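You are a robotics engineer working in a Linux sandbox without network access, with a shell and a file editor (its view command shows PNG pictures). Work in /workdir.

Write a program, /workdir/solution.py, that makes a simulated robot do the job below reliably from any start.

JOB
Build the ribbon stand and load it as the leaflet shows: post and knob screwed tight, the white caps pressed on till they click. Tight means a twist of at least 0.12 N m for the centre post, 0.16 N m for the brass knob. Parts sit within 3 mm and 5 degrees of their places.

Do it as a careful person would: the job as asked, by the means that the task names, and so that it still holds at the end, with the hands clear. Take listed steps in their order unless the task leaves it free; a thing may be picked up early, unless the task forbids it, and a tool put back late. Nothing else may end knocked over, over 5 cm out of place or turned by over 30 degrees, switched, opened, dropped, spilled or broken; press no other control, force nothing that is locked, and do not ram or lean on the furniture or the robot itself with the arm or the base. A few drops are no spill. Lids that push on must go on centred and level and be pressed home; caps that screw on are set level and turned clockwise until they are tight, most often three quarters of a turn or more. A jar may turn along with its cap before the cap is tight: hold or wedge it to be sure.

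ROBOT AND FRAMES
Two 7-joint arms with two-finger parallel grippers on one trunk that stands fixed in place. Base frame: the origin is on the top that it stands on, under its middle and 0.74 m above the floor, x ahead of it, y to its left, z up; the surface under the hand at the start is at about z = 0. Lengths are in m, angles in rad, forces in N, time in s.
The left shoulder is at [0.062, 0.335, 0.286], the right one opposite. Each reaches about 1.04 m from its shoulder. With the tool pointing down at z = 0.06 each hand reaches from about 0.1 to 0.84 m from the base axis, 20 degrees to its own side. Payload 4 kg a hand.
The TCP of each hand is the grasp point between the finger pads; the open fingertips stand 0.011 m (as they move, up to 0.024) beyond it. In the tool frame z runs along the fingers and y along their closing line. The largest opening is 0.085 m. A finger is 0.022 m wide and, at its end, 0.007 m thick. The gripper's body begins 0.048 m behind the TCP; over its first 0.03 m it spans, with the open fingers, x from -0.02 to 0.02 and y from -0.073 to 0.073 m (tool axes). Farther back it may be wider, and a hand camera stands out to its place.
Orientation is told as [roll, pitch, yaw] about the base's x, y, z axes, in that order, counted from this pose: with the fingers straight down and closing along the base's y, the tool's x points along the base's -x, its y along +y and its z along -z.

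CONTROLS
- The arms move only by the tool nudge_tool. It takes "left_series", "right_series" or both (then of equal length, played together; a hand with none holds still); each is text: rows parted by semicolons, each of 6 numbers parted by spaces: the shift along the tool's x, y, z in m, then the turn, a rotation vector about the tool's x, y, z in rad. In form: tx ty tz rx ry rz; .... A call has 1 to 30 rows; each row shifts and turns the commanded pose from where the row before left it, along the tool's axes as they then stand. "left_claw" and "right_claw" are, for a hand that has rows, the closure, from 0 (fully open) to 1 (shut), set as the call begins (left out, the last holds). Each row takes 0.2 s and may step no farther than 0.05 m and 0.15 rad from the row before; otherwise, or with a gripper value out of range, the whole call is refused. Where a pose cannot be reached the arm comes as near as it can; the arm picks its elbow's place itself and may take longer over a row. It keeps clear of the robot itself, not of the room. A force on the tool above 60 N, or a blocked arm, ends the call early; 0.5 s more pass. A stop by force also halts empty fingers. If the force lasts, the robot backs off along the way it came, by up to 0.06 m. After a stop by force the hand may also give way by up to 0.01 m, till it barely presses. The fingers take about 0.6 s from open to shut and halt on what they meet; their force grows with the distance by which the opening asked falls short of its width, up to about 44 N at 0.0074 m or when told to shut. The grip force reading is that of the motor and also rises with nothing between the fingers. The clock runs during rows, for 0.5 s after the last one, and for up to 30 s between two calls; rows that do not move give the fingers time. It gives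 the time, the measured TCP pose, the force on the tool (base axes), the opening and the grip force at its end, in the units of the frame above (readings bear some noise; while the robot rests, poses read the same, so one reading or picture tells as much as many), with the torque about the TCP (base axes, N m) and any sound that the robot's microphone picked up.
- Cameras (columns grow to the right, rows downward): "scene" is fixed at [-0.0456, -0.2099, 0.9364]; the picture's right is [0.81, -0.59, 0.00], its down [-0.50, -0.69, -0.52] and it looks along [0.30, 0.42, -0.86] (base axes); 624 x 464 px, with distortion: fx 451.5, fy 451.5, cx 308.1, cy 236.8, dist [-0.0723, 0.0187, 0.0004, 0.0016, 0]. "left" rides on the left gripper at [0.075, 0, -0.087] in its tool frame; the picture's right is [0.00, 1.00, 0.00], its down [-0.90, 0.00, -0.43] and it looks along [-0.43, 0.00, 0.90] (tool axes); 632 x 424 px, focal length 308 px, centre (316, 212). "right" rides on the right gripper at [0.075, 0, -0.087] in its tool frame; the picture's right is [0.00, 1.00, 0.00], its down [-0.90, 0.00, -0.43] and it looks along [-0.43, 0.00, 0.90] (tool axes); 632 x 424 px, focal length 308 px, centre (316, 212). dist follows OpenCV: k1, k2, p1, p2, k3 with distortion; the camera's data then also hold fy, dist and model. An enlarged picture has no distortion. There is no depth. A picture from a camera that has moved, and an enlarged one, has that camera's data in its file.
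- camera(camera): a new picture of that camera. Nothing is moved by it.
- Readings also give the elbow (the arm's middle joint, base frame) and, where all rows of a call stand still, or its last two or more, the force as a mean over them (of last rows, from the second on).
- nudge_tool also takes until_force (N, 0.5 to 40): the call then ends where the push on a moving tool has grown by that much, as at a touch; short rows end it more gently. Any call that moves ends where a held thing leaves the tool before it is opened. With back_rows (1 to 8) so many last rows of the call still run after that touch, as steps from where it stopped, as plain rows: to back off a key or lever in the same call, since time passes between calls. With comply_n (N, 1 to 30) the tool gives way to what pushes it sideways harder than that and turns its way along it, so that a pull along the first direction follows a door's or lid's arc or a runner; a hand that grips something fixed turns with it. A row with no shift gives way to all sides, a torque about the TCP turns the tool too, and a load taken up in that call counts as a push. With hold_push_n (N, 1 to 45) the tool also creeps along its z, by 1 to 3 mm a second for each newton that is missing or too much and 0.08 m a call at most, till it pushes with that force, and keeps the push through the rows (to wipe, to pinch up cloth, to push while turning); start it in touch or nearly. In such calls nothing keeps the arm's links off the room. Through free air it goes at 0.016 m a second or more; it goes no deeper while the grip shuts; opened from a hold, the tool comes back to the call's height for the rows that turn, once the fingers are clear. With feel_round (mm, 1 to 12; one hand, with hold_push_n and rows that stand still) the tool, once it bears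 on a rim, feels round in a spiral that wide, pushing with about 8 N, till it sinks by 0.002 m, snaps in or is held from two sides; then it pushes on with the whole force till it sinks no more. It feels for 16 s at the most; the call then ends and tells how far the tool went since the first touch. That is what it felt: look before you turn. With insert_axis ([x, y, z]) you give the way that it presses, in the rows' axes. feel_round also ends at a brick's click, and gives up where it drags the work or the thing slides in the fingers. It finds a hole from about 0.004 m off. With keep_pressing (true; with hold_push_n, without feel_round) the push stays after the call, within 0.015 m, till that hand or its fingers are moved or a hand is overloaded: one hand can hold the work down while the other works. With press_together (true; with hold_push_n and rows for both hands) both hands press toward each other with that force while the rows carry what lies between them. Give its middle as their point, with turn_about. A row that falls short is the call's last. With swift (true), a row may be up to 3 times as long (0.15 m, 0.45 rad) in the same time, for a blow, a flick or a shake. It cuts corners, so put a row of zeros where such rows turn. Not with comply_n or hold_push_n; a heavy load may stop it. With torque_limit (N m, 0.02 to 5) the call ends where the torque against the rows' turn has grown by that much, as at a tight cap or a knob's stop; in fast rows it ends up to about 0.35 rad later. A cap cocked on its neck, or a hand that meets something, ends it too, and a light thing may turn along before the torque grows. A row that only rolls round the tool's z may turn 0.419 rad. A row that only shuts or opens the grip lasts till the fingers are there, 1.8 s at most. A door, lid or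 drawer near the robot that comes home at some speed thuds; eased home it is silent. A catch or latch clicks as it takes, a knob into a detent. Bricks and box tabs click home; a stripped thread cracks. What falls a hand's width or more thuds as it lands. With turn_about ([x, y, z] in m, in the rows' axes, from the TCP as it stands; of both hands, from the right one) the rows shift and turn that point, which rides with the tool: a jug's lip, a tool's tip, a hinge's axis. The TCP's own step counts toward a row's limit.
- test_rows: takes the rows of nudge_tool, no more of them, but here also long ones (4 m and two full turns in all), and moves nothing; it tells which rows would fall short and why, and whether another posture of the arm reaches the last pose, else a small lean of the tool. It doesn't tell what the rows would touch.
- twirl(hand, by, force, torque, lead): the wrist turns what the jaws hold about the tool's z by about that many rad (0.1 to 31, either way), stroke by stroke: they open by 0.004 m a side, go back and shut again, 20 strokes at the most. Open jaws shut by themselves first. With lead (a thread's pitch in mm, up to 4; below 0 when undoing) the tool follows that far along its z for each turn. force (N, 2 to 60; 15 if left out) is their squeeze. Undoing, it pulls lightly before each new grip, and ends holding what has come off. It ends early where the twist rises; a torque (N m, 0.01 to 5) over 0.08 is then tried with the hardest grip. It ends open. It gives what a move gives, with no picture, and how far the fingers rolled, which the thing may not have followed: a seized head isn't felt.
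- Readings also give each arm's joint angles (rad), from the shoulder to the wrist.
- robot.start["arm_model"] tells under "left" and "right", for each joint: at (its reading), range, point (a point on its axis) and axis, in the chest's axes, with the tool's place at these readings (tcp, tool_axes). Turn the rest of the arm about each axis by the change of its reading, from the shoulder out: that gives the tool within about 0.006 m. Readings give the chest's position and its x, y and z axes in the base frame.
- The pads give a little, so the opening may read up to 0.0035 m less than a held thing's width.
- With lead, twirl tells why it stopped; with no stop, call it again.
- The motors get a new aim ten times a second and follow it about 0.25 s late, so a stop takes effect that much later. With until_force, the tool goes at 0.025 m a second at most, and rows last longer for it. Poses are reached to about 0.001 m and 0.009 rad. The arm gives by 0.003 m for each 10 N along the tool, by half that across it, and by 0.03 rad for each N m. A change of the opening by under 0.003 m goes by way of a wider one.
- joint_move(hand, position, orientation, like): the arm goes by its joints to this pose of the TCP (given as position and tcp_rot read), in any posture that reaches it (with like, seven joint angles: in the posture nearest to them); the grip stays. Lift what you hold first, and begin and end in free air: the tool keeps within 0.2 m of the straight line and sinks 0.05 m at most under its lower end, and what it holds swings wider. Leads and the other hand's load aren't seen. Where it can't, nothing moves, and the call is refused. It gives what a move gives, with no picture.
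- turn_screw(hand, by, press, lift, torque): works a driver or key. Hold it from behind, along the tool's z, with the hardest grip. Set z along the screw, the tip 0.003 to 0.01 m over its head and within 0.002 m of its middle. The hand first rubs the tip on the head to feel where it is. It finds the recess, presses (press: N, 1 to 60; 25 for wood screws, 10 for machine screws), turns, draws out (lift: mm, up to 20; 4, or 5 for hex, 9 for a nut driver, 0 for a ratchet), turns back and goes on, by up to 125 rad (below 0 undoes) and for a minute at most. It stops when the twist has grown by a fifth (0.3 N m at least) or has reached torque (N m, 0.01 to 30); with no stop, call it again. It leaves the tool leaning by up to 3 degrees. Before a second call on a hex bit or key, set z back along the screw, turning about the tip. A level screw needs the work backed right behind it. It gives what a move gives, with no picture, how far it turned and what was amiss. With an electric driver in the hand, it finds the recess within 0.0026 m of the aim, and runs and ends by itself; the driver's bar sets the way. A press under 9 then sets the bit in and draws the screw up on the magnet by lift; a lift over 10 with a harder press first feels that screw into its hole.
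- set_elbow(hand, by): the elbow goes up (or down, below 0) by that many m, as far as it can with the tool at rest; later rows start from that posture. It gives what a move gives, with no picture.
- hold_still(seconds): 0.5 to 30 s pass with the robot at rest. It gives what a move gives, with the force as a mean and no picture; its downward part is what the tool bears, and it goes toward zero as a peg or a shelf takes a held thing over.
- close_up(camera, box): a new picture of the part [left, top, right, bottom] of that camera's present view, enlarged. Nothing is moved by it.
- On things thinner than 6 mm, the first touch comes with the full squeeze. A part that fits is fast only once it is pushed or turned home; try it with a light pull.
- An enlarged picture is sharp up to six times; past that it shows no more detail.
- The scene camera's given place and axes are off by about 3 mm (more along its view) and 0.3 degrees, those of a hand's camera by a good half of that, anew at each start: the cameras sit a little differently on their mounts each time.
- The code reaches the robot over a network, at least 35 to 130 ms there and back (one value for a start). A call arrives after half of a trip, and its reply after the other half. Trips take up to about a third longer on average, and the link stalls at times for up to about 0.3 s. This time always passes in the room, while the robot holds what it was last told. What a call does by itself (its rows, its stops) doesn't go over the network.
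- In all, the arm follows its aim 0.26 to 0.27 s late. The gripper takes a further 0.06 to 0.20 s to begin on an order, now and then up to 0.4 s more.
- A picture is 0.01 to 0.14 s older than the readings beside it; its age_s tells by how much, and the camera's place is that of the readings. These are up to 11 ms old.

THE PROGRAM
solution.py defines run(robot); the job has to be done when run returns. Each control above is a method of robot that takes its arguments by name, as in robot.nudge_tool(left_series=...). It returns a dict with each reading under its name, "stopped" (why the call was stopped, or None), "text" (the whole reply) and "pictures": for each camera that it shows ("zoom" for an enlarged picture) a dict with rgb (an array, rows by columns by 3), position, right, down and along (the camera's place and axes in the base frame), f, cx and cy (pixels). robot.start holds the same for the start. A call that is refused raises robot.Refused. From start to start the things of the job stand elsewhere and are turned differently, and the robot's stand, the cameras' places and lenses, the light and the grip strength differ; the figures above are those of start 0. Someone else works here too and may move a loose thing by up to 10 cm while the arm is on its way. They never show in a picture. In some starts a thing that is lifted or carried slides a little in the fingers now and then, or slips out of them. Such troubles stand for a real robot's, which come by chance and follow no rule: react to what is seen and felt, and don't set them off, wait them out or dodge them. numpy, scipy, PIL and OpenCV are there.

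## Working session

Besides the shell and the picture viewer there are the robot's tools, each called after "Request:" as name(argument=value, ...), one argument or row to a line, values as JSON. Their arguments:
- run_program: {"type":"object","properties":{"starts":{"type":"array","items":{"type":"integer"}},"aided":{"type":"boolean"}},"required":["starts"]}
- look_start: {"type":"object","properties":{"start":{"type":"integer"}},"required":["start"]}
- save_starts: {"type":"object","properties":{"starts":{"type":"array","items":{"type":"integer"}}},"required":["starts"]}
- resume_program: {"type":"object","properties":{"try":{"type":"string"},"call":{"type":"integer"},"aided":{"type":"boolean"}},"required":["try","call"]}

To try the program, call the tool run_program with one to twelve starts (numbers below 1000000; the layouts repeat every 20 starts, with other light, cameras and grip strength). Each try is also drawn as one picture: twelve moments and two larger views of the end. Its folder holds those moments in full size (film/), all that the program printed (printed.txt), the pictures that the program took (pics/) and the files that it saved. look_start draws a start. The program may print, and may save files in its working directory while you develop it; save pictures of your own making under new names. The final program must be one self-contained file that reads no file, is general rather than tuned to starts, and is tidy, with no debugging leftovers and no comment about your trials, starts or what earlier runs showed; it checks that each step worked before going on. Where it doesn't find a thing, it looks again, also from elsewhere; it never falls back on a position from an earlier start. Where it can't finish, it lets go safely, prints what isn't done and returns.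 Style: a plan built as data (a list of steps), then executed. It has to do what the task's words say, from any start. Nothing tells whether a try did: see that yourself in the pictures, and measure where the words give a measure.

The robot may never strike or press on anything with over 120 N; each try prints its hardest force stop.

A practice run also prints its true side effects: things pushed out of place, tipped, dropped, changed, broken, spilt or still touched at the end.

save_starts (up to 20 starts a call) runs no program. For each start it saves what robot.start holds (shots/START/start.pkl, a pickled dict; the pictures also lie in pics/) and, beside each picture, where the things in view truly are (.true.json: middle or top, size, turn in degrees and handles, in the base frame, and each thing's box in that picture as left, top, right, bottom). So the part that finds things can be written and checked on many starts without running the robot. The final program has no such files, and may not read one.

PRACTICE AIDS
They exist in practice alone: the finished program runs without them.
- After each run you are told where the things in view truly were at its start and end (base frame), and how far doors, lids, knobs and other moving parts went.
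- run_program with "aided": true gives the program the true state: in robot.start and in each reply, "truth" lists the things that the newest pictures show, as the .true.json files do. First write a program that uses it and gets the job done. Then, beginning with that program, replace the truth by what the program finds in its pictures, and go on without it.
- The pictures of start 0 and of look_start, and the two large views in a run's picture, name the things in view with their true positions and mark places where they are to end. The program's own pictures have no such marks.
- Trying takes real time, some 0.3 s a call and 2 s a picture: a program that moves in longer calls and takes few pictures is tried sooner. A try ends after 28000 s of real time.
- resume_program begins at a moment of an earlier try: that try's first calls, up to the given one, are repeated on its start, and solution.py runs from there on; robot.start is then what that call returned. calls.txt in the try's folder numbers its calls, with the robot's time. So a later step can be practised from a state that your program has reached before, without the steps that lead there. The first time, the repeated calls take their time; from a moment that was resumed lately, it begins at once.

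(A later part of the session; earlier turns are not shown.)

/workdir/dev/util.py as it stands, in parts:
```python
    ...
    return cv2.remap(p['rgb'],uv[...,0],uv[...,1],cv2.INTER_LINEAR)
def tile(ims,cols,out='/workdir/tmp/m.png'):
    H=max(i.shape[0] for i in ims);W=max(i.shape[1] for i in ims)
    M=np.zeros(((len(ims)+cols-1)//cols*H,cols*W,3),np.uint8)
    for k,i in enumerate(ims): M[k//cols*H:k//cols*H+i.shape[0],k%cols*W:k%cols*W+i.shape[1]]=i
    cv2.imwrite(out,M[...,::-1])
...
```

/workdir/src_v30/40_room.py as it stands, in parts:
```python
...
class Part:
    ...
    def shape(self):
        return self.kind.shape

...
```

```bash
cd /workdir && cat tmp/loop.py; cat tmp/mont.py; grep -n "" runs/041_start909/calls.txt | awk '$2>1030 && $2<1140' | cut -c1-100 | tr '\n' ';'; ls runs/041_start909/pics/*.png | tail -110 | xargs -n1 basename | tr '\n' ' '; cat runs/041_start909/pics/975_zoom.json; cat dev/wrap.py
```

```text
FUZZ=1
exec(open('/workdir/dev/kin.py').read())
import json,re
_v=open('src/30_vision.py').read(); exec(_v[_v.index('def refined'):_v.index('def likeness')])
j,r=job_for(9); sc=j.scene
for p,s in list(zip(sc.parts,PLAN))[:17]: p.pose=j.seat(s,p); p.mounted=True
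part=sc.parts[17]; r.step=step=PLAN[17]
def pic(k):
    f='runs/039_start809/pics/%d_zoom.png'%k; J=json.load(open(f[:-3]+'json')); J=J.get('camera',J) if isinstance(J.get('camera'),dict) else J
    J['rgb']=cv2.imread(f)[...,::-1].copy(); return Picture(J,Lens(np.full(3,120,np.float32)),[])
P=[pic(937),pic(940)]
c=P[0].camera; d=c.R@np.r_[(np.array(P[0].rgb.shape[1::-1])/2-P[0].centre)/P[0].f,1]; pt=c.p+d*(0.017-c.p[2])/d[2]
f=best_fit(CAP,sc.resting_poses(part,pt),P,grid(0.002,0.012,0.012),0.001,FREE_SLACK,keep=40); part.pose=f.pose; print(f.pose.p,f.pose.R[:,2],f.share)
for arm in j.arms:
  for tilt in (None,0.,np.pi/2,-np.pi/2):
    G=grasps(arm,part,j.blocks(arm,part),tilt)
    print(arm.side,tilt,[(round(float(g.cost),2),round(float((j.mounting(arm,step,part,g.held,g.pose.heading) if tilt is None else j.putting_down(arm,part,g.held,tilt,g.pose.heading))[0]),2)) for g in G[:2]])
print('--- nominal')
for z in (0.016,0.017,0.018):
  for az in (-0.06,-0.02,0,0.02,0.04,0.08):
    part.pose=Pose(np.array([0.3324,-0.0883,z]),turn(UP*-2.05)@turn([0,np.pi/2-az,0]))
    G=grasps(j.left,part,j.blocks(j.left,part),0.); g=j.choose_grasp(step,part,AWKWARD+1.5)
    print(z,az,[(round(float(g.cost),2),round(float(g.pose.lean),2),round(float(wrapped(g.pose.heading+2.05)),2)) for g in G[:1]],'->',g.put_down,round(g.cost,2))
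print('--- why')
part.pose=Pose(np.array([0.3324,-0.0883,0.017]),turn(UP*-2.05)@turn([0,np.pi/2,0]))
for arm in j.arms:
  B=j.blocks(arm,part)
  for flip,lean in ((0.,-0.785),(np.pi,0.785)):
    R=attitude(-2.05+flip,lean); pose,held,hold=hand_on(part,part.pose,R,0.01,0,MAT_TOP,0.); g=gaps(pose,hand_balls(0.031),B)
    h=Pose(part.pose.p+0.03*UP,R); g2=gaps(h,hand_balls(0.031),B)
    print(arm.side,flip,'hold',hold,'strain',arm.strain(pose),arm.strain(pose.shifted(0.05*UP)),'gap',g.min(),B[g.argmin()][:4],'| handy',[arm.strain(h.shifted(a))<9 for a in 0.05*toward(SPINS[::6])],g2.min())
import sys, numpy as np, cv2
# usage: mont.py out cols scale files...
out,cols,scale=sys.argv[1],int(sys.argv[2]),float(sys.argv[3])
ims=[]
for f in sys.argv[4:]:
    im=cv2.imread(f); im=cv2.resize(im,None,fx=scale,fy=scale,interpolation=cv2.INTER_AREA if scale<1 else cv2.INTER_CUBIC)
    cv2.putText(im,f.split('/')[-1][:-4],(3,14),0,0.45,(255,0,255),1); ims.append(im)
H=max(i.shape[0] for i in ims);W=max(i.shape[1] for i in ims)
rows=(len(ims)+cols-1)//cols
M=np.zeros((rows*H,cols*W,3),np.uint8)
for k,i in enumerate(ims): M[k//cols*H:k//cols*H+i.shape[0],k%cols*W:k%cols*W+i.shape[1]]=i
cv2.imwrite(out,M)
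588:588 1032.4 s joint_move;589:589 1034.5 s joint_move;590:590 1035.7 s hold_still;591:591 1035.8 s close_up;592:592 1038.2 s joint_move;593:593 1039.3 s hold_still;594:594 1039.4 s close_up;595:595 1043.1 s nudge_tool;596:596 1044.5 s joint_move;597:597 1047.1 s joint_move;598:598 1048.2 s hold_still;599:599 1048.3 s close_up;600:600 1050.2 s nudge_tool;601:601 1051.0 s joint_move;602:602 1052.2 s nudge_tool;603:603 1053.0 s nudge_tool;604:604 1054.1 s hold_still;605:605 1054.2 s close_up;606:606 1057.5 s joint_move;607:607 1059.0 s hold_still;608:608 1060.2 s nudge_tool;609:609 1061.6 s nudge_tool;610:610 1063.6 s joint_move;611:611 1065.8 s joint_move;612:612 1067.2 s nudge_tool;613:613 1068.4 s hold_still;614:614 1068.5 s close_up;615:615 1070.3 s joint_move;616:616 1072.8 s joint_move;617:617 1073.9 s hold_still;618:618 1074.0 s camera;619:619 1076.1 s joint_move;620:620 1077.3 s hold_still;621:621 1077.3 s close_up;622:622 1079.8 s joint_move;623:623 1081.0 s hold_still;624:624 1081.1 s close_up;625:625 1085.1 s joint_move;626:626 1086.2 s hold_still;627:627 1086.3 s close_up;628:628 1088.7 s joint_move;629:629 1089.9 s hold_still;630:630 1090.0 s close_up;631:631 1092.7 s joint_move;632:632 1093.9 s hold_still;633:633 1093.9 s camera;634:634 1096.7 s joint_move;635:635 1097.9 s hold_still;636:636 1097.9 s close_up;637:637 1099.8 s joint_move;638:638 1100.9 s hold_still;639:639 1101.0 s close_up;640:640 1104.7 s joint_move;641:641 1105.8 s hold_still;642:642 1105.9 s camera;643:643 1108.4 s joint_move;644:644 1109.5 s hold_still;645:645 1109.6 s close_up;646:646 1111.4 s joint_move;647:647 1112.5 s hold_still;648:648 1112.6 s close_up;649:649 1116.1 s joint_move;650:650 1117.3 s hold_still;651:651 1117.3 s camera;652:652 1119.7 s joint_move;653:653 1120.9 s hold_still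;654:654 1120.9 s camera;655:655 1123.5 s joint_move;656:656 1124.7 s hold_still;657:657 1124.7 s camera;658:658 1127.0 s joint_move;659:659 1129.2 s joint_move;660:660 1130.4 s hold_still;661:661 1130.4 s close_up;662:662 1132.2 s joint_move;663:663 1133.4 s hold_still;664:664 1133.5 s close_up;665:665 1137.0 s joint_move;666:666 1139.1 s joint_move;534_zoom.png 542_zoom.png 544_zoom.png 555_zoom.png 558_zoom.png 562_zoom.png 566_zoom.png 571_zoom.png 581_zoom.png 583_zoom.png 594_zoom.png 597_zoom.png 600_zoom.png 603_zoom.png 608_zoom.png 616_zoom.png 618_left.png 620_zoom.png 631_zoom.png 634_zoom.png 638_zoom.png 641_zoom.png 647_zoom.png 653_zoom.png 662_zoom.png 666_left.png 669_zoom.png 672_zoom.png 675_zoom.png 678_zoom.png 681_left.png 684_zoom.png 688_zoom.png 691_left.png 694_zoom.png 697_zoom.png 700_left.png 703_left.png 706_left.png 710_zoom.png 713_zoom.png 717_zoom.png 720_zoom.png 723_left.png 726_zoom.png 729_zoom.png 735_left.png 738_left.png 741_zoom.png 744_zoom.png 747_zoom.png 750_zoom.png 754_left.png 757_zoom.png 760_zoom.png 763_left.png 766_zoom.png 769_zoom.png 772_zoom.png 775_zoom.png 780_left.png 786_zoom.png 790_zoom.png 797_zoom.png 800_left.png 803_zoom.png 809_zoom.png 814_zoom.png 819_zoom.png 822_left.png 828_zoom.png 833_zoom.png 837_zoom.png 840_zoom.png 843_left.png 847_zoom.png 850_zoom.png 853_left.png 856_left.png 859_left.png 863_zoom.png 867_zoom.png 874_left.png 877_zoom.png 880_zoom.png 884_left.png 888_zoom.png 891_zoom.png 894_left.png 897_zoom.png 900_zoom.png 903_left.png 906_zoom.png 909_zoom.png 912_left.png 915_zoom.png 918_zoom.png 922_left.png 925_zoom.png 934_zoom.png 937_left.png 941_zoom.png 944_zoom.png 948_zoom.png 952_zoom.png 956_left.png 960_left.png 968_right.png 972_zoom.png 975_zoom.png {"position": [-0.0555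, -0.5034, 0.2372], "right": [-0.8675, 0.4974, 0.0029], "down": [0.3318, 0.5743, 0.7484], "along": [0.3705, 0.6502, -0.6632], "f": 585.7, "cx": 126.8, "cy": 403.1, "age_s": 0.023}
# ======================= DEV WRAPPER (not part of the solution) =======================
import time as _t, pickle as _pk, os as _os, traceback as _tb, sys as _sys
cv2.setNumThreads(1)
np.set_printoptions(precision=4,suppress=True,linewidth=200)
_LOG=open('log.txt','w'); _S={'clock':0,'n':0,'k':0,'depth':0,'job':None,'t0':_t.time()}
def _log(*a): _LOG.write('%4d %6.1f '%(_S['n'],_S['clock'])+' '.join(str(x) for x in a)+'\n'); _LOG.flush()
_print=print
def print(*a): _log('PRINT',*a); str(a[0]).startswith('Setback') or _print(*[str(x)[:100] for x in a])
def _ps(p):
    if p is None: return 'None'
    return '%s ax%s'%(p.p.round(4),p.R[:,2].round(3))
def rotvec_of(m): return Rotation.from_matrix(m).as_rotvec()
Pose.lean=property(lambda s:np.arctan2(s.R[2,0],-s.R[2,2]))
def _hp(p): return 'None' if p is None else '%s h%.2f l%.2f'%(p.p.round(4),wrapped(p.heading),p.lean)
def _pic(p): return dict(rgb=cv2.imencode('.jpg',p.rgb,[cv2.IMWRITE_JPEG_QUALITY,97,cv2.IMWRITE_JPEG_SAMPLING_FACTOR,cv2.IMWRITE_JPEG_SAMPLING_FACTOR_444])[1],f=p.f,centre=p.centre,given=tuple(p.given),error=tuple(p.lens.error),grey=p.lens.grey,clear=cv2.imencode('.png',p.clear)[1])
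def _shape(s): return [k for k,v in globals().items() if v is s][0]
def _true(p):
    T=[np.array(t['centre'])-p for t in _S.get('truth') or [] if 'centre' in t]; d=min(T,key=np.linalg.norm,default=None)
    return '' if d is None or np.linalg.norm(d)>0.02 else 'true-fit %s'%(d*1000).round(1)
def _wrapfit(name):
    f=globals()[name]
    def g(shape,start,pictures,*a,**k):
        _S['depth']+=1
        try: r=f(shape,start,pictures,*a,**k)
        finally: _S['depth']-=1
        fr=_sys._getframe(1); who=fr.f_code.co_name
        if _S['depth']==0 and not who.startswith('find_'):
            who+='<'+fr.f_back.f_code.co_name
            g0=start[0] if isinstance(start,list) else start; _S['k']+=1
            _log('  fit',_S['k'],who,_shape(shape),_ps(r.pose),'share %.2f sup %.3f'%(r.share,r.support),'d',((r.pose.p-g0.p)*1000).round(1),_true(r.pose.p))
            arm=_S['job'].arm
            _FITS.append(dict(k=_S['k'],who=who,shape=_shape(shape),guess=tuple(g0),pose=tuple(r.pose),share=r.share,pics=[_pic(p) for p in pictures],tool=tuple(arm.pose),width=arm.width,step=_S.get('step'),truth=_S.get('truth')))
        return r
    globals()[name]=g
_FITS=[]
for _n in ('best_fit','refined'): _wrapfit(_n)
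def _wrap(cls,name,after=None,before=None):
    f=getattr(cls,name)
    def g(self,*a,**k):
        if before: _log(before(self,*a,**k))
        r=f(self,*a,**k)
        if after: _log(after(self,r,*a,**k))
        return r
    setattr(cls,name,g)
def _state(a): return '%s %s q3 %.1f q7 %.1f'%(a.side[0],_hp(a.pose),*a.reading('joint angles')[[2,6]])
_LAST=99
class _Done(BaseException): pass
def _step(s,step):
  _S['step']=tuple(step); _save(s)
  if sum(p.mounted for p in s.scene.parts)>=_LAST: raise _Done()
  return '=== %s  cpu %.0f real %.0f'%(tuple(step),_t.process_time(),_t.time()-_S['t0'])
_STATES={}
def _save(j):
    _STATES[_S['n']]=dict(step=_S.get('step'),base=tuple(j.scene.base),mat=tuple(j.scene.mat),fixed=[tuple(b) for b in j.scene.fixed],clutter=[tuple(b) for b in j.scene.clutter],parts=[(None if p.pose is None else tuple(p.pose),p.mounted) for p in j.scene.parts],lens=[(a.lens.grey,tuple(a.lens.error)) for a in j.arms],arm=j.arm.side)
_wrap(Job,'carry_out',before=_step)
_wrap(Job,'survey',lambda s,r:'\n'.join('   %s %s'%(p.name,_ps(p.pose)) for p in s.scene.parts)+'\n   blocks %d'%len(s.scene.clutter))
_wrap(Job,'calibrate',lambda s,r:'calib %s %s %s base %s yaw %.4f'%(s.arm.side,s.arm.lens.error.p*1000,rotvec_of(s.arm.lens.error.R)*1000,s.scene.base.p,heading_of(s.scene.base.R[:,0])))
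_wrap(Job,'choose_grasp',lambda s,r,*a:'PRINT no grasp' if r is None else ' grasp %s cost %.2f %s held %s slant %.2f put %s'%(r.arm.side,r.cost,_hp(r.pose),r.held.p,slant_of(r.held),r.put_down))
_wrap(Job,'check_grip',lambda s,r,*a:' held now %s'%_ps(s.arm.held),lambda s,*a:' held was %s w %.4f'%(_ps(s.arm.held),s.arm.reading('gripper_width')))
_wrap(Job,'travel',lambda s,r,g,*a,**k:'    travel %s err %s'%(_state(s.arm),((s.arm.pose.p-g.p)*1000).round(1)))
_wrap(Arm,'settle',lambda s,r,g,point=(0,0,0),**k:'    settle err %s rot %s'%(((s.pose.world(point)-g.world(point))*1000).round(1),(rotvec_of(s.pose.R@g.R.T)*1000).round()))
_wrap(Arm,'lower',lambda s,r,*a,**k:'   lower %s -> %s %s F%s foot %s'%(np.round(a,4),r,s.pose.p,s.reading('contact_force'),None if s.part is None else _S['job'].foot()))
0 and _wrap(Arm,'swing_to',lambda s,r,g,*a:'    swing %s err %s'%(_state(s),((s.pose.p-g.p)*1000).round(1)))
_wrap(Job,'inspect',lambda s,r,*a:'   inspect -> %s clarity %.2f'%(_ps(r[0]),r[1]))
_wrap(Arm,'set_fingers',lambda s,r,w:'    fingers %.3f -> %.4f %s N F%s %s'%(w,s.reading('gripper_width'),s.reading('grip_force'),s.reading('contact_force'),s.pose.p))
_init=Job.__init__
def _jinit(s,r): _init(s,r); _S['job']=s
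Job.__init__=_jinit
class _Robot:
    def __init__(s,r): s._r=r; s.start=r.start; s.Refused=r.Refused
    def __getattr__(s,name):
        def f(**k):
            _S['n']+=1
            try: r=getattr(s._r,name)(**k)
            except s.Refused as e:
                _log('REFUSED',name,_sys._getframe(3).f_code.co_name,np.round(k.get('position',0),3),np.round(k.get('orientation',0),2),e); raise
            if 'clock' in r: _S['clock']=r['clock']
            for _a in ('left','right'):
                _q=r.get(_a+'_joint angles')
                if _q is not None and abs(_q[2])>1.1 and _S['n']>20: _log('TWIST',_a,np.round(_q,2))
            if r.get('heard'): _log('HEARD',r['heard'])
            if r.get('stopped') and not ('until_force' in k and 'force on the tool changed' in r['stopped']): _log('STOPPED',name,r['stopped'])
            if name=='twirl': _log('TWIRL',k,r.get('fingers rolled'),r.get('strokes'),r[k['hand']+'_position'],r[k['hand']+'_tcp_rot'])
            if r.get('truth'): _S['truth']=r['truth']
            return r
        return f
def _restore(j):
    st=_pk.load(open(_RESUME[0]+'/states.pkl','rb'))[_RESUME[1]]; _S['n']=_RESUME[1]
    j.scene.base,j.scene.mat=Pose(*st['base']),Pose(*st['mat']); j.scene.fixed=[Block(*b) for b in st['fixed']]; j.scene.clutter=[Block(*b) for b in st['clutter']]
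    for p,(pose,m) in zip(j.scene.parts,st['parts']): p.pose,p.mounted=(None if pose is None else Pose(*pose)),m
    for a,(g,e) in zip(j.arms,st['lens']): a.lens.grey,a.lens.error=g,Pose(*e)
    j.arm=getattr(j,st['arm']); j.middle=j.scene.base.p[1]; del PLAN[:sum(p.mounted for p in j.scene.parts)]
_run=run
_RESUME=None
def run(robot):
    if _RESUME: Job.survey=_restore; Job.take_stock=lambda s:None
    try: _run(_Robot(robot))
    except _Done: pass
    except BaseException: _log(_tb.format_exc()); _print(_tb.format_exc()[-200:])
    finally:
        import resource; _log('END cpu %.0f real %.0f mem %d'%(_t.process_time(),_t.time()-_S['t0'],resource.getrusage(0).ru_maxrss//1024))
        _pk.dump(_FITS,open('fits.pkl','wb')); _pk.dump(_STATES,open('states.pkl','wb'))
def _yaws():
    return [(t['name'][-5:],t['yaw'],t['centre'][:2]) for t in _S.get('truth') or [] if any(k in t['name'] for k in('post','knob','plate'))]
def _peek(a):
    if _S.get('truth'): a.robot.camera(camera=a.side)
    return 'SNUG %s %s M%s'%(_yaws(),_hp(a.pose),a.reading('moment'))
_wrap(Arm,'snug',lambda s,r,*a:_peek(s),lambda s,*a:_peek(s))
```

```bash
cd /workdir && cat src/10_geo* src/30_vis* src/40_room*
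```

```text
# ---------------------------------------------------------------- geometry

UP = np.array([0., 0., 1.])
DOWN = np.diag([-1., 1., -1.])      # the tool's axes at orientation [0, 0, 0]


def unit(v):
    return v / (np.linalg.norm(v, axis=-1, keepdims=True) + 1e-12)


def wrapped(angle):
    return (angle + np.pi) % (2 * np.pi) - np.pi


def toward(heading):
    """Level unit vectors for headings counted from the base's x axis."""
    return np.stack([np.cos(heading), np.sin(heading), np.zeros_like(heading)], -1)


def heading_of(v):
    return np.arctan2(v[1], v[0])


def turn(rotvec):
    return Rotation.from_rotvec(rotvec).as_matrix()


def attitude(heading, lean=0.):
    """Tool axes with the camera's side toward heading; a lean above 0 swings the fingers that way."""
    return turn(UP * (heading + np.pi)) @ DOWN @ turn([0, lean, 0])


def at_height(point, z):
    return np.array([point[0], point[1], z])


def apart(a, b):
    """Distance as seen from above."""
    return np.linalg.norm(np.asarray(a)[..., :2] - np.asarray(b)[..., :2], axis=-1)


class Pose(NamedTuple):
    p: np.ndarray
    R: np.ndarray

    def world(self, points):
        return self.p + np.asarray(points) @ self.R.T

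    def local(self, points):
        return (np.asarray(points) - self.p) @ self.R

    def shifted(self, by):
        return Pose(self.p + by, self.R)

    def part_way(self, other, share):
        spin = Rotation.from_matrix(other.R @ self.R.T).as_rotvec()
        return Pose(self.p + share * (other.p - self.p), turn(share * spin) @ self.R)

    def overturned(self):
        return Pose(self.p, self.R * [1, -1, -1])

    def carrying(self, other):
        """Where a thing is whose pose in this frame is other."""
        return Pose(self.world(other.p), self.R @ other.R)

    def inverse(self):
        return Pose(-self.p @ self.R, self.R.T)

    @property
    def heading(self):
        return heading_of(self.R[:, 1]) + np.pi / 2


ORIGIN = Pose(np.zeros(3), np.eye(3))


# ---------------------------------------------------------------- pictures

@dataclass
class Lens:
    """What has been learnt about one camera: its colour cast and how it sits on its mount."""
    grey: np.ndarray
    error: Pose = ORIGIN

    def balance(self, pictures):
        """Takes the table, the commonest light and pale thing in view, as neutral grey."""
        colours = np.concatenate([p.rgb[p.clear > 0][::17] for p in pictures]).astype(np.float32)
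        for paleness in (0.75, 0.92):
            balanced = colours / self.grey
            pale = colours[balanced.min(1) > paleness * balanced.max(1)]
            self.grey = np.median(pale[pale.sum(1) > 0.8 * np.median(pale.sum(1))], axis=0)


def sample(image, pixels):
    """The image's values at a table of pixel positions; 0 outside it."""
    return cv2.remap(image, np.clip(pixels, -9, 9999).astype(np.float32), None, cv2.INTER_LINEAR)


def edge_field(balanced):
    """The edges of an image as vectors of doubled angle and of length up to 1."""
    smooth = cv2.GaussianBlur(np.log(balanced + 0.3, dtype=np.float32), (0, 0), 1.)
    gx, gy = (cv2.Sobel(smooth, -1, *order, scale=1 / 8) for order in ((1, 0), (0, 1)))
    field = np.dstack([(gx * gx - gy * gy).sum(2), (2 * gx * gy).sum(2)])
    return field / (cv2.dilate(np.linalg.norm(field, axis=2), np.ones((5, 5)))[..., None] + 0.012 ** 2)


def edge_across(field, nx, ny):
    """How clearly, up to 1, an edge runs across the direction (nx, ny)."""
    return np.clip(field[..., 0] * (nx * nx - ny * ny) + field[..., 1] * 2 * nx * ny, -1, 1)


class Picture:
    def __init__(self, data, lens, fingers):
        self.rgb, self.lens, self.f = np.asarray(data['rgb'], np.uint8), lens, data['f']
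        self.centre = np.array([data['cx'], data['cy']]) - 0.5
        axes = np.array([data['right'], data['down'], data['along']]).T
        self.given = Pose(np.array(data['position'], float), Rotation.from_matrix(axes).as_matrix())
        self.clear = np.ones(self.rgb.shape[:2], np.uint8)
        for corners in fingers:
            self.hide(corners)

    def hide(self, corners):
        cv2.fillConvexPoly(self.clear, cv2.convexHull(self.pixels(corners).astype(np.int32)), 0)

    @property
    def camera(self):
        return self.given.carrying(self.lens.error)

    def pixels(self, points):
        seen = self.camera.local(points)
        return self.centre + self.f * seen[..., :2] / np.maximum(seen[..., 2:], 0.002)

    def scale(self, point):
        """Pixels per metre at that point."""
        return self.f / max(self.camera.local(point)[2], 0.02)

    def shows(self, point):
        return bool(sample(self.clear, self.pixels(point)[None, None]).item())

    @cached_property
    def edge_levels(self):
        """The edge field, from fine to coarse."""
        levels = [edge_field(self.rgb / self.lens.grey) * self.clear[..., None]]
        while len(levels) < 6:
            levels.append(cv2.pyrDown(levels[-1]) * (1.4 if len(levels) == 1 else 1.8))
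        return levels

    def edge_strength(self, pixels, normals, level=0):
        return edge_across(sample(self.edge_levels[level], pixels / 2 ** level), *normals.T)


class Outline:
    """The edges that a shape at some pose would leave in a picture."""

    def __init__(self, shape, pose, picture):
        points, spans = shape.edges(pose.local(picture.camera.p))
        pixels = picture.pixels(pose.world(points))
        along = picture.pixels(pose.world(points + spans / 2)) - pixels
        keep = sample(picture.clear, pixels[None])[0] > 0
        self.picture, self.pose, self.scale = picture, pose, picture.scale(pose.p)
        self.points, self.pixels = points, pixels
        self.normals = unit(along[:, ::-1] * [1, -1])
        self.lengths = keep * 2 * np.linalg.norm(along, axis=1) / self.scale

    def support(self, shifts, blur):
        """For each shift of the shape, by how many metres found edges outweigh missing ones."""
        level = int(np.clip(np.round(np.log2(blur * self.scale * 1.5)), 0, 5))
        pixels = self.picture.pixels(self.pose.world(self.points) + shifts[:, None])
        return (self.picture.edge_strength(pixels, self.normals, level) - 0.25) @ self.lengths

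    def nearest_edges(self, reach):
        """For each point, where along its normal the best edge within reach lies, and how clear it is."""
        reach = max(reach * self.scale, 2.)
        steps = np.arange(-np.ceil(reach) - 2, np.ceil(reach) + 2.1, 0.5)[:, None]
        strength = self.picture.edge_strength(self.pixels + steps[..., None] * self.normals, self.normals).clip(0)
        best = (strength * np.exp(-(steps / reach) ** 2)).argmax(0)
        offset = steps[best, 0]
        for _ in range(2):
            peak = strength * (np.abs(steps - offset) < 1.8) + 1e-9
            offset = (peak * steps).sum(0) / peak.sum(0)
        clearness = strength[best, np.arange(len(best))] * (self.lengths > 0)
        return (self.pixels * self.normals).sum(1) + offset, clearness

    def misfit(self, pose, found, clearness):
        """How far, in metres, the edges of the shape at this pose lie from those found."""
        across = (self.picture.pixels(pose.world(self.points)) * self.normals).sum(1)
        return (across - found) * clearness / self.scale


class Fit(NamedTuple):
    pose: Pose
    support: float      # grows with the length of edge that was found
    share: float        # the share of the expected edges that was found


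def judged(shape, pose, pictures):
    outlines = [Outline(shape, pose, picture) for picture in pictures]
    support = sum(outline.support(np.zeros((1, 3)), 0.0003)[0] for outline in outlines)
    return Fit(pose, support, 0.25 + support / (sum(outline.lengths.sum() for outline in outlines) + 0.005))


def refined(shape, start, pictures, slack, reach=0.002, axes=np.eye(3)):
    """Draws a shape onto the nearest edges; slack is the shift and turn it may need, along these axes."""
    def moved(x):
        return Pose(start.p + axes @ (x * slack)[:3], turn(axes @ (x * slack)[3:]) @ start.R)

    x = np.zeros(6)
    for reach in np.geomspace(reach, 0.0005, 6):
        outlines = [Outline(shape, moved(x), picture) for picture in pictures]
        edges = [outline.nearest_edges(reach) for outline in outlines]
        misfit, *probes = (np.concatenate([o.misfit(pose, *e) for o, e in zip(outlines, edges)])
                           for pose in map(moved, [x, *(x + 0.01 * np.eye(6))]))
        slope, step = (np.array(probes) - misfit) / 0.01, np.zeros(6)
        for _ in range(4):
            weighted = slope / ((misfit + step @ slope) ** 2 + (reach / 2) ** 2)
            step = -np.linalg.solve(weighted @ slope.T + 4 * np.eye(6), weighted @ misfit + 4 * x)
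        x = x + step
    return judged(shape, moved(x), pictures)


def grid(step, x=0., y=0., z=0.):
    """Shifts out to these distances along each axis."""
    return np.array(list(product(*(step * np.arange(-round(e / step), round(e / step) + 1) for e in (x, y, z)))))


def best_fit(shape, guesses, pictures, shifts, blur, slack, axes=np.eye(3), keep=4):
    """Tries every guessed pose at every shift and refines the most promising few."""
    rough = []
    for guess in guesses:
        support = sum(Outline(shape, guess, picture).support(shifts, blur) for picture in pictures)
        rough.append((support.max(), guess.shifted(shifts[support.argmax()])))
    rough.sort(key=lambda entry: -entry[0])
    fits = [refined(shape, pose, pictures, slack, 2 * blur, axes) for _, pose in rough[:keep]]
    return max(fits, key=lambda fit: fit.support)


def likeness(balanced, colour):
    """From 0 to 1, how well each pixel of a balanced image matches a named colour."""
    hue, saturation = COLOURS[colour]
    h, s, v = cv2.split(cv2.cvtColor(balanced.astype(np.float32), cv2.COLOR_RGB2HSV))
    off = np.radians(h - hue)
    miss = (((s * np.cos(off) - saturation) / (0.05 + 0.22 * saturation)) ** 2
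            + (s * np.sin(off) / (0.05 + 0.08 * saturation)) ** 2)
    return (v > 0.25) / (1 + miss ** 3)


class TopView:
    """A picture redrawn as a map of the level plane at some height."""
    STEP = 0.0015

    def __init__(self, picture, z=0.02):
        eye = picture.camera.p
        span = 1.1 * (eye[2] - z)
        steps = np.arange(-span, span, self.STEP)
        self.eye = eye
        self.places = np.dstack([*np.meshgrid(eye[0] + steps, eye[1] + steps), np.full((len(steps),) * 2, z)])
        pixels = picture.pixels(self.places)
        self.valid = (sample(picture.clear, pixels) > 0) & (apart(self.places, eye) < span)
        self.colours = (sample(picture.rgb, pixels) / picture.lens.grey).astype(np.float32)

    def mean(self, image, radius):
        return cv2.blur(image.astype(np.float32), (2 * round(radius / self.STEP) + 1,) * 2)

    def enclosed(self, radius):
        """From 0 to 1, how fully edges surround each place at about this distance."""
        field = edge_field(self.colours) * (self.mean(self.valid, 0.005) > 0.99)[..., None]
        near, far = 0.8 * radius / self.STEP, round(1.45 * radius / self.STEP)
        total = 0
        for out in toward(np.arange(12) * np.pi / 6)[:, :2]:
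            spoke = cv2.line(np.zeros((2 * far + 1,) * 2, np.uint8),
                             *(np.round(far + r * out).astype(int).tolist() for r in (near, far)), 1)
            total += np.log(cv2.dilate(edge_across(field, *out.tolist()), spoke).clip(0.1))
        return np.exp(total / 12)

    def blobs(self, colour, radius):
        """(strength, place) of the patches of this colour and about this size."""
        mask = likeness(self.colours, colour) * self.valid
        if colour == 'white':       # the table has the same colour, so only edges tell
            strength = 0.5 * self.mean(mask, 0.5 * radius) * self.enclosed(radius)
        else:
            strength = self.mean(mask, 0.8 * radius) - self.mean(mask, 2 * radius)
        strength = cv2.GaussianBlur(strength, (0, 0), 0.2 * radius / self.STEP)
        peaks = (strength > 0.12) & (strength == cv2.dilate(strength, np.ones((15, 15))))
        return list(zip(strength[peaks], self.places[peaks]))


# ---------------------------------------------------------------- what is in the way

class Block(NamedTuple):
    """An obstacle: a rounded rectangle that rises from the table up to top, leaning back by slope."""
    x: float
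    y: float
    top: float
    radius: float
    heading: float = 0.
    half_x: float = 0.
    half_y: float = 0.
    slope: float = 0.


def distances(points, blocks):
    """From each point (rows) to each block (columns); below 0 inside it."""
    x, y, top, radius, heading, half_x, half_y, slope = np.asarray(blocks, np.float32).T
    px, py, pz = np.atleast_2d(points).astype(np.float32).T[..., None]
    cos, sin = np.cos(heading), np.sin(heading)
    u = np.abs((px - x) * cos + (py - y) * sin - slope * pz) - half_x
    v = np.abs((py - y) * cos - (px - x) * sin) - half_y

    def outside(a, b):
        return np.sqrt(np.maximum(a, 0) ** 2 + np.maximum(b, 0) ** 2) + np.minimum(np.maximum(a, b), 0)

    return outside(outside(u, v) - radius, pz - top)


def gaps(pose, balls, blocks):
    """How far a hand at this pose stays from each block."""
    result = distances(pose.world([0, 0, -0.12]), blocks)[0] - 0.27
    near = result < 0.04
    result[near] = (distances(pose.world(balls[:, :3]), blocks[near]) - balls[:, 3:]).min(0)
    return result


def crowding(pose, balls, blocks):
    """A cost for being near things; infinite where the hand would touch one."""
    gap = gaps(pose, balls, blocks)
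    return np.inf if gap.min() < 0.001 else (np.clip(1 - gap / 0.02, 0, 1) ** 3).sum()


def in_sight(eye, point, blocks):
    return distances(point + np.linspace(0.04, 1, 40)[:, None] * (eye - point), blocks).min() > 0


def floor_under(point, blocks):
    """The height of the highest block that is below this point."""
    over = distances(at_height(point, -0.01), blocks)[0] < 0
    return blocks[over & (blocks[:, 2] < point[2]), 2].max(initial=0.)


def half_height(shape, axis):
    """How far a part with this axis reaches below its middle."""
    return (shape.radii * np.hypot(*axis[:2]) - shape.levels * axis[2]).max()


@dataclass(eq=False)
class Part:
    name: str
    kind: Kind
    colour: str
    pose: Pose = None       # of its middle, with z from foot to top; None while it is not found
    last_seen: np.ndarray = None
    mounted: bool = False
    spoilt: tuple = ()      # poses of the hand in grasps that failed
    setbacks: int = 0

    @property
    def shape(self):
        return self.kind.shape

    @property
    def is_long(self):
        return self.shape in (POST, PEG)

    @property
    def is_roll(self):
        return self.shape in (SPOOL, TAPE, BOBBIN)

    def ends(self, pose):
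        return pose.world(np.outer([-0.5, 0.5], UP * self.shape.height))

    def block(self):
        axis = self.pose.R[:, 2]
        return Block(*self.pose.p[:2], self.pose.p[2] + half_height(self.shape, -axis), self.shape.radius,
                     heading_of(axis), max(0., np.hypot(*axis[:2]) * (self.shape.height - self.shape.radius) / 2))

    def blocks(self):
        if self.shape is not PLATE:
            return [self.block()]
        arms = [self.pose.R @ SEATS[ring] / 2 for ring in RING_HEADINGS]
        return [Block(*(self.pose.p + arm)[:2], self.block().top, 0.015, heading_of(arm), 0.028) for arm in arms]

    def balls(self, held):
        """Its bulk, for keeping it clear of things while it is carried."""
        levels = np.linspace(-0.5, 0.5, 2 + int(self.shape.height / 0.03)) * self.shape.height
        points = held.world(np.concatenate([circle(self.shape.radius, UP * z)[::2] for z in levels]))
        return np.c_[points, np.zeros(len(points))]
```

```bash
cd /workdir && P=runs/041_start909/pics; python - <<'E'
import cv2,numpy as np
fs='631_zoom 634_zoom 638_zoom 641_zoom 647_zoom 653_zoom 662_zoom 666_left 669_zoom 672_zoom 675_zoom 678_zoom 681_left 684_zoom 688_zoom 691_left'.split()
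ims=[]
for f in fs:
    im=cv2.imread('runs/041_start909/pics/%s.png'%f); s=min(380/im.shape[1],280/im.shape[0]); im=cv2.resize(im,None,fx=s,fy=s,interpolation=cv2.INTER_AREA)
    M=np.zeros((280,380,3),np.uint8); M[:im.shape[0],:im.shape[1]]=im[:280,:380]; cv2.putText(M,f,(3,14),0,0.5,(255,0,255),1); ims.append(M)
cv2.imwrite('tmp/m.png',np.vstack([np.hstack(ims[i:i+4]) for i in range(0,16,4)]))
E
```

```text
(no output)
```

View /workdir/tmp/m.png

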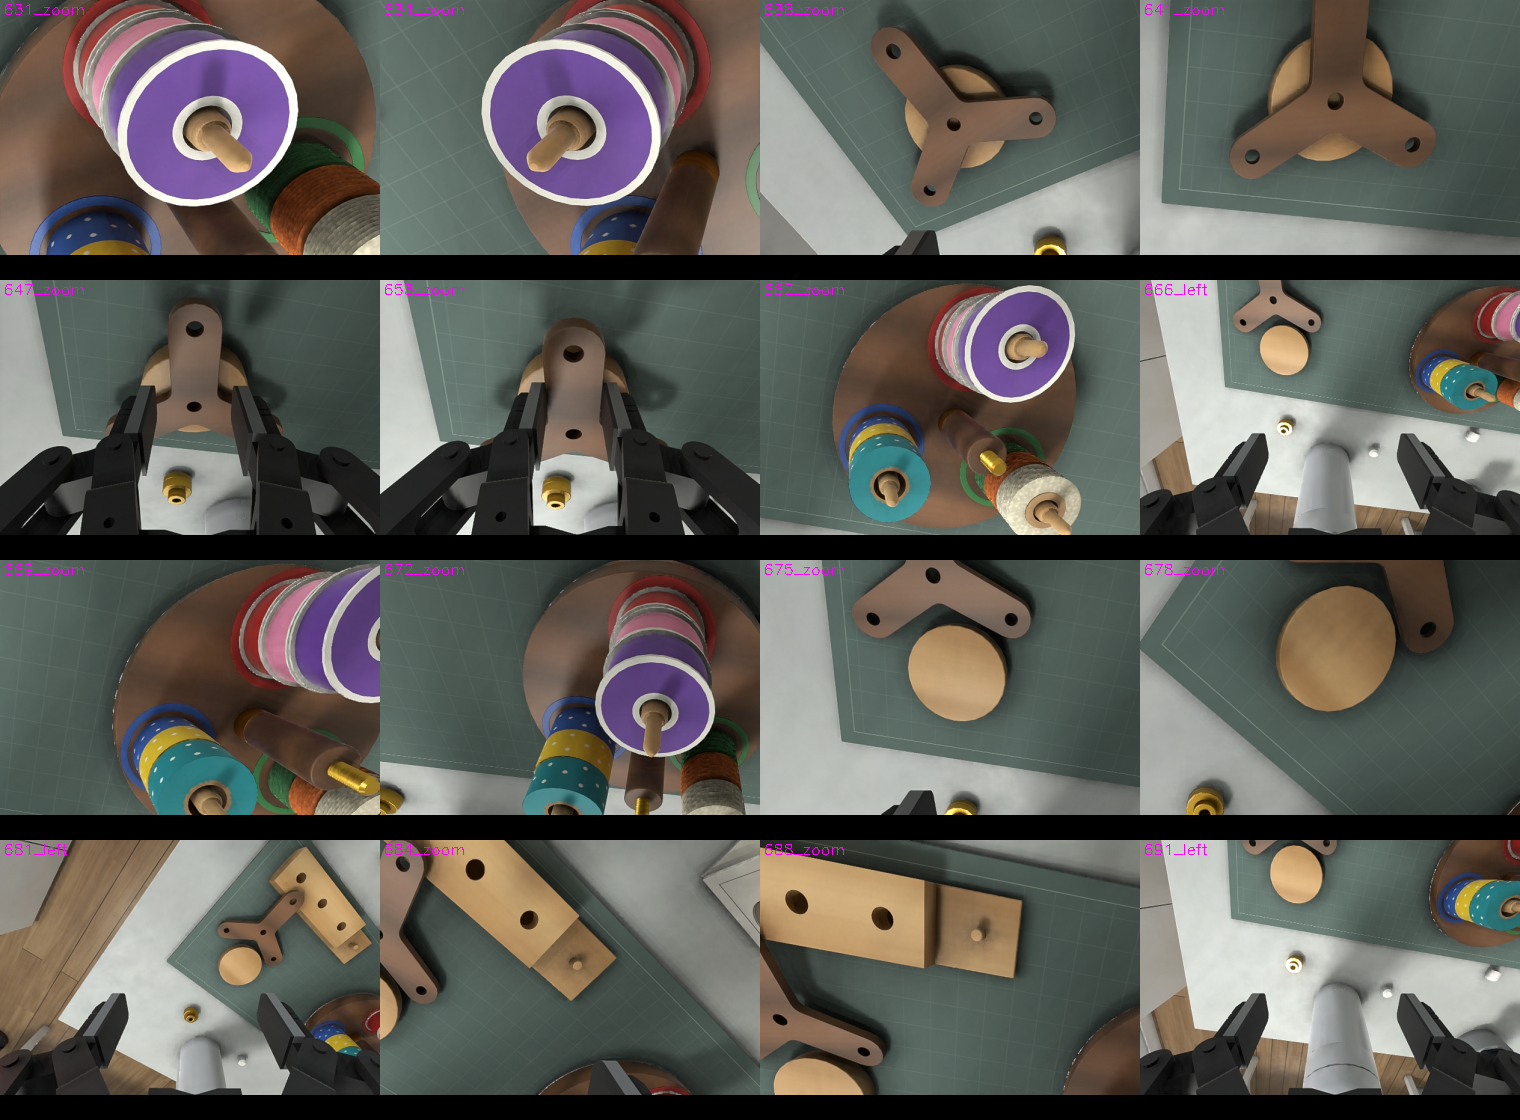

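```bash
cd /workdir && cat dev/kin.py; cat dev/ed.py; cat dev/surv.py | head -30; cat dev/build.sh; cat tmp/extra.py | head -40; nproc
```

```text
exec(open('/workdir/dev/vis.py').read())
SC=pickle.load(open('/workdir/dev/scenes.pkl','rb'))
class Fake:
    class Refused(Exception): pass
    def __init__(s,n): s.start=pickle.load(open('/workdir/shots/%d/start.pkl'%n,'rb')); s.r={k:v for k,v in s.start.items() if k!='pictures'}; s.t=0; s.n=0; s.r['stopped']=None
    def out(s,t,stopped=None): s.t+=t; s.n+=1; s.r['stopped']=stopped; return dict(s.r)
    def joint_move(s,hand,position,orientation,like):
        arm=getattr(s.job,hand); q=arm.posture(Pose(np.array(position),Rotation.from_euler('xyz',orientation).as_matrix()@DOWN))
        d=np.abs(q-s.r[hand+'_joint angles']).max(); s.r.update({hand+'_position':position,hand+'_tcp_rot':orientation,hand+'_joint angles':q}); return s.out(0.75+3.1*d)
    def hold_still(s,seconds): return s.out(seconds)
    def twirl(s,**k): return s.out(0,'rose to the torque')
    def nudge_tool(s,**k):
        h='left' if 'left_series' in k else 'right'; arm=getattr(s.job,h); rows=np.array([r.split() for r in k[h+'_series'].split(';')],float)
        p=arm.pose.world(rows[:,:3].sum(0)); st=None
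        if 'until_force' in k and arm.part is not None:
            f=s.job.foot(); fl=BASE_TOP+s.step.foot if apart(f,s.job.scene.base.p)<0.08 else MAT_TOP
            if f[2]+p[2]-arm.pose.p[2]<fl: p[2]=arm.pose.p[2]+fl-f[2]; st='force'; s.r['heard']='snap'
        s.r[h+'_position']=p; s.r[h+'_joint angles']=q=arm.posture(Pose(p,arm.pose.R))
        if q[3]>2.53 or q[3]<0.1 or abs(q[5])>2.04: print('   LIMIT',q.round(2),p,s.step[:3],[sys._getframe(i).f_code.co_name for i in range(3,7)])
        if h+'_claw' in k:
            w=OPEN*(1-k[h+'_claw'])
            if w==0 and sys._getframe(4).f_code.co_name=='pick_up': w=KINDS[s.step.kind].width
            s.r[h+'_gripper_width']=w
        return s.out(0.7+0.2*len(rows),st)
class FP:
    def __init__(s,arm): s.camera=arm.pose.carrying(CAMERA)
def _zoom(arm,*a): arm.call('hold_still',seconds=0.6); return FP(arm)
Arm.zoom=Arm.look=_zoom
best_fit=lambda shape,g,*a,**k: Fit(g[0],1,0.7)
refined=lambda shape,g,*a,**k: Fit(g,1,0.7)
Job.check_grip=lambda s: True
Job.check_base=lambda s: None
def job_for(n):
    st=SC[n]; r=Fake(n); j=r.job=Job(r); sc=j.scene
    sc.base,sc.mat=Pose(*st['base']),Pose(*st['mat']); sc.fixed=[Block(*b) for b in st['fixed']]; sc.clutter=[Block(*b) for b in st.get('clutter',[])]
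    for p,(pose,m) in zip(sc.parts,st['parts']): p.pose=None if pose is None else Pose(*pose)
    j.middle=sc.base.p[1]; j.arm=j.left
    for a in j.arms: a.swing_to(a.rest(j.middle))
    return j,r
EV=[]
def _ev(cls,name,f):
    g=getattr(cls,name)
    def h(s,*a,**k): EV.append(f(s,*a)); return g(s,*a,**k)
    setattr(cls,name,h)
_ev(Job,'put_down',lambda s,t:'put '+s.arm.part.name.split()[1]); _ev(Job,'push_free',lambda s,p:'PUSH '+p.name)
if __name__=='__main__' and 'FUZZ' not in globals():
  for n in map(int,sys.argv[1:]) if sys.argv[1:] else sorted(SC):
    j,r=job_for(n); t=time.time(); EV.clear()
    for r.step in PLAN:
        if all(p.pose is None for p in j.scene.parts if p.name==r.step.colour+' '+r.step.kind and not p.mounted): continue
        try: j.carry_out(r.step)
        except Mishap as m: print('FAIL',m); break
    j.use(None); print(n,'sim %.0f calls %d cpu %.0f'%(r.t,r.n,time.time()-t),EV,flush=True)
def sub(f,a,b,n=1):
    import glob
    f=glob.glob('/workdir/src/%s*'%f)[0] if f[0].isdigit() else f
    s=open(f).read(); assert s.count(a)==n,(f,a,s.count(a)); open(f,'w').write(s.replace(a,b))
def func(f,name,new):
    """replace def/class-method 'name' (up to the next def/comment/class at same or lower indent)"""
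    import glob,re
    f=glob.glob('/workdir/src/%s*'%f)[0]; L=open(f).read().split('\n')
    idx=[i for i,l in enumerate(L) if re.match(r'\s*(def|class) %s\b'%name,l)]; assert len(idx)==1,(name,idx)
    i=idx[0]; ind=len(L[i])-len(L[i].lstrip()); j=i+1
    while j<len(L) and (not L[j].strip() or len(L[j])-len(L[j].lstrip())>ind): j+=1
    k=j
    while not L[k-1].strip(): k-=1
    L[i:(k if new else j)]=new.strip('\n').split('\n') if new else []
    open(f,'w').write('\n'.join(L))
exec(open('/workdir/dev/vis.py').read())
import json,os
def survey_pics(d):
    L={k:Lens(np.full(3,150,np.float32)) for k in('left','right')}; P=[]
    for f in sorted(glob.glob(d+'/pics/0[0-3]*t.png')):
        J=json.load(open(f[:-3]+'json')); J=J.get('camera',J) if isinstance(J.get('camera'),dict) else J
        if f.split('/')[-1].startswith('000') or abs(J['position'][2]-0.387)>0.006 or len(P)>=8: continue
        J['rgb']=cv2.imread(f)[...,::-1].copy(); p=Picture(J,L[f[:-4].split('_')[-1]],[])
        tool=p.given.carrying(CAMERA.inverse())
        for b in finger_blocks(0.085): p.hide(tool.world(b))
        P.append(p)
    for l in L.values(): l.balance([p for p in P if p.lens is l])
    return P
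if __name__=='__main__':
  for d in sys.argv[1:]:
    P=survey_pics(d); V=[TopView(p) for p in P]
    sc=Scene([np.array([0.062,0.335,0.286]),np.array([0.062,-0.335,0.286])])
    print(d,len(P),[(pl[:2].round(3),len([p for p in P if p.shows(pl)])) for pl in sc.sightings(V,'brown',BASE_RADIUS)[:4]])
#!/bin/bash
# build.sh [final] [extra python line]
cd /workdir
if [ "$1" = final ]; then cat src/*.py > solution.py; else cat src/*.py dev/wrap.py > solution.py; [ -n "$1" ] && echo "$1" >> solution.py; fi
python -c "compile(open('/workdir/solution.py').read(),'s','exec')" && wc -l solution.py
def _run(robot):
    j=Job(robot); a=j.arm=min(j.arms,key=lambda a:a.pose.p[2])
    def peek(t):
        T=robot.camera(camera=a.side)['truth']+robot.camera(camera='scene')['truth']
        _log(t,sorted({(x['name'][-5:],x['yaw'],*x['centre'][:2]) for x in T if any(k in x['name'] for k in('post','knob','plate','stand peg'))}),_hp(a.pose),a.reading('moment'),a.reading('grip_force'))
    peek('before'); a.twirl(31.,0.21); peek('twirled')
    for by in (0.16,0.08,0.16):
        w=a.width; a.set_fingers(0.); peek('shut'); a.send([[0,0,0,0,0,0.02]]*round(by/0.02),torque_limit=0.32); peek('turned'); a.set_fingers(w); peek('open')
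2
```

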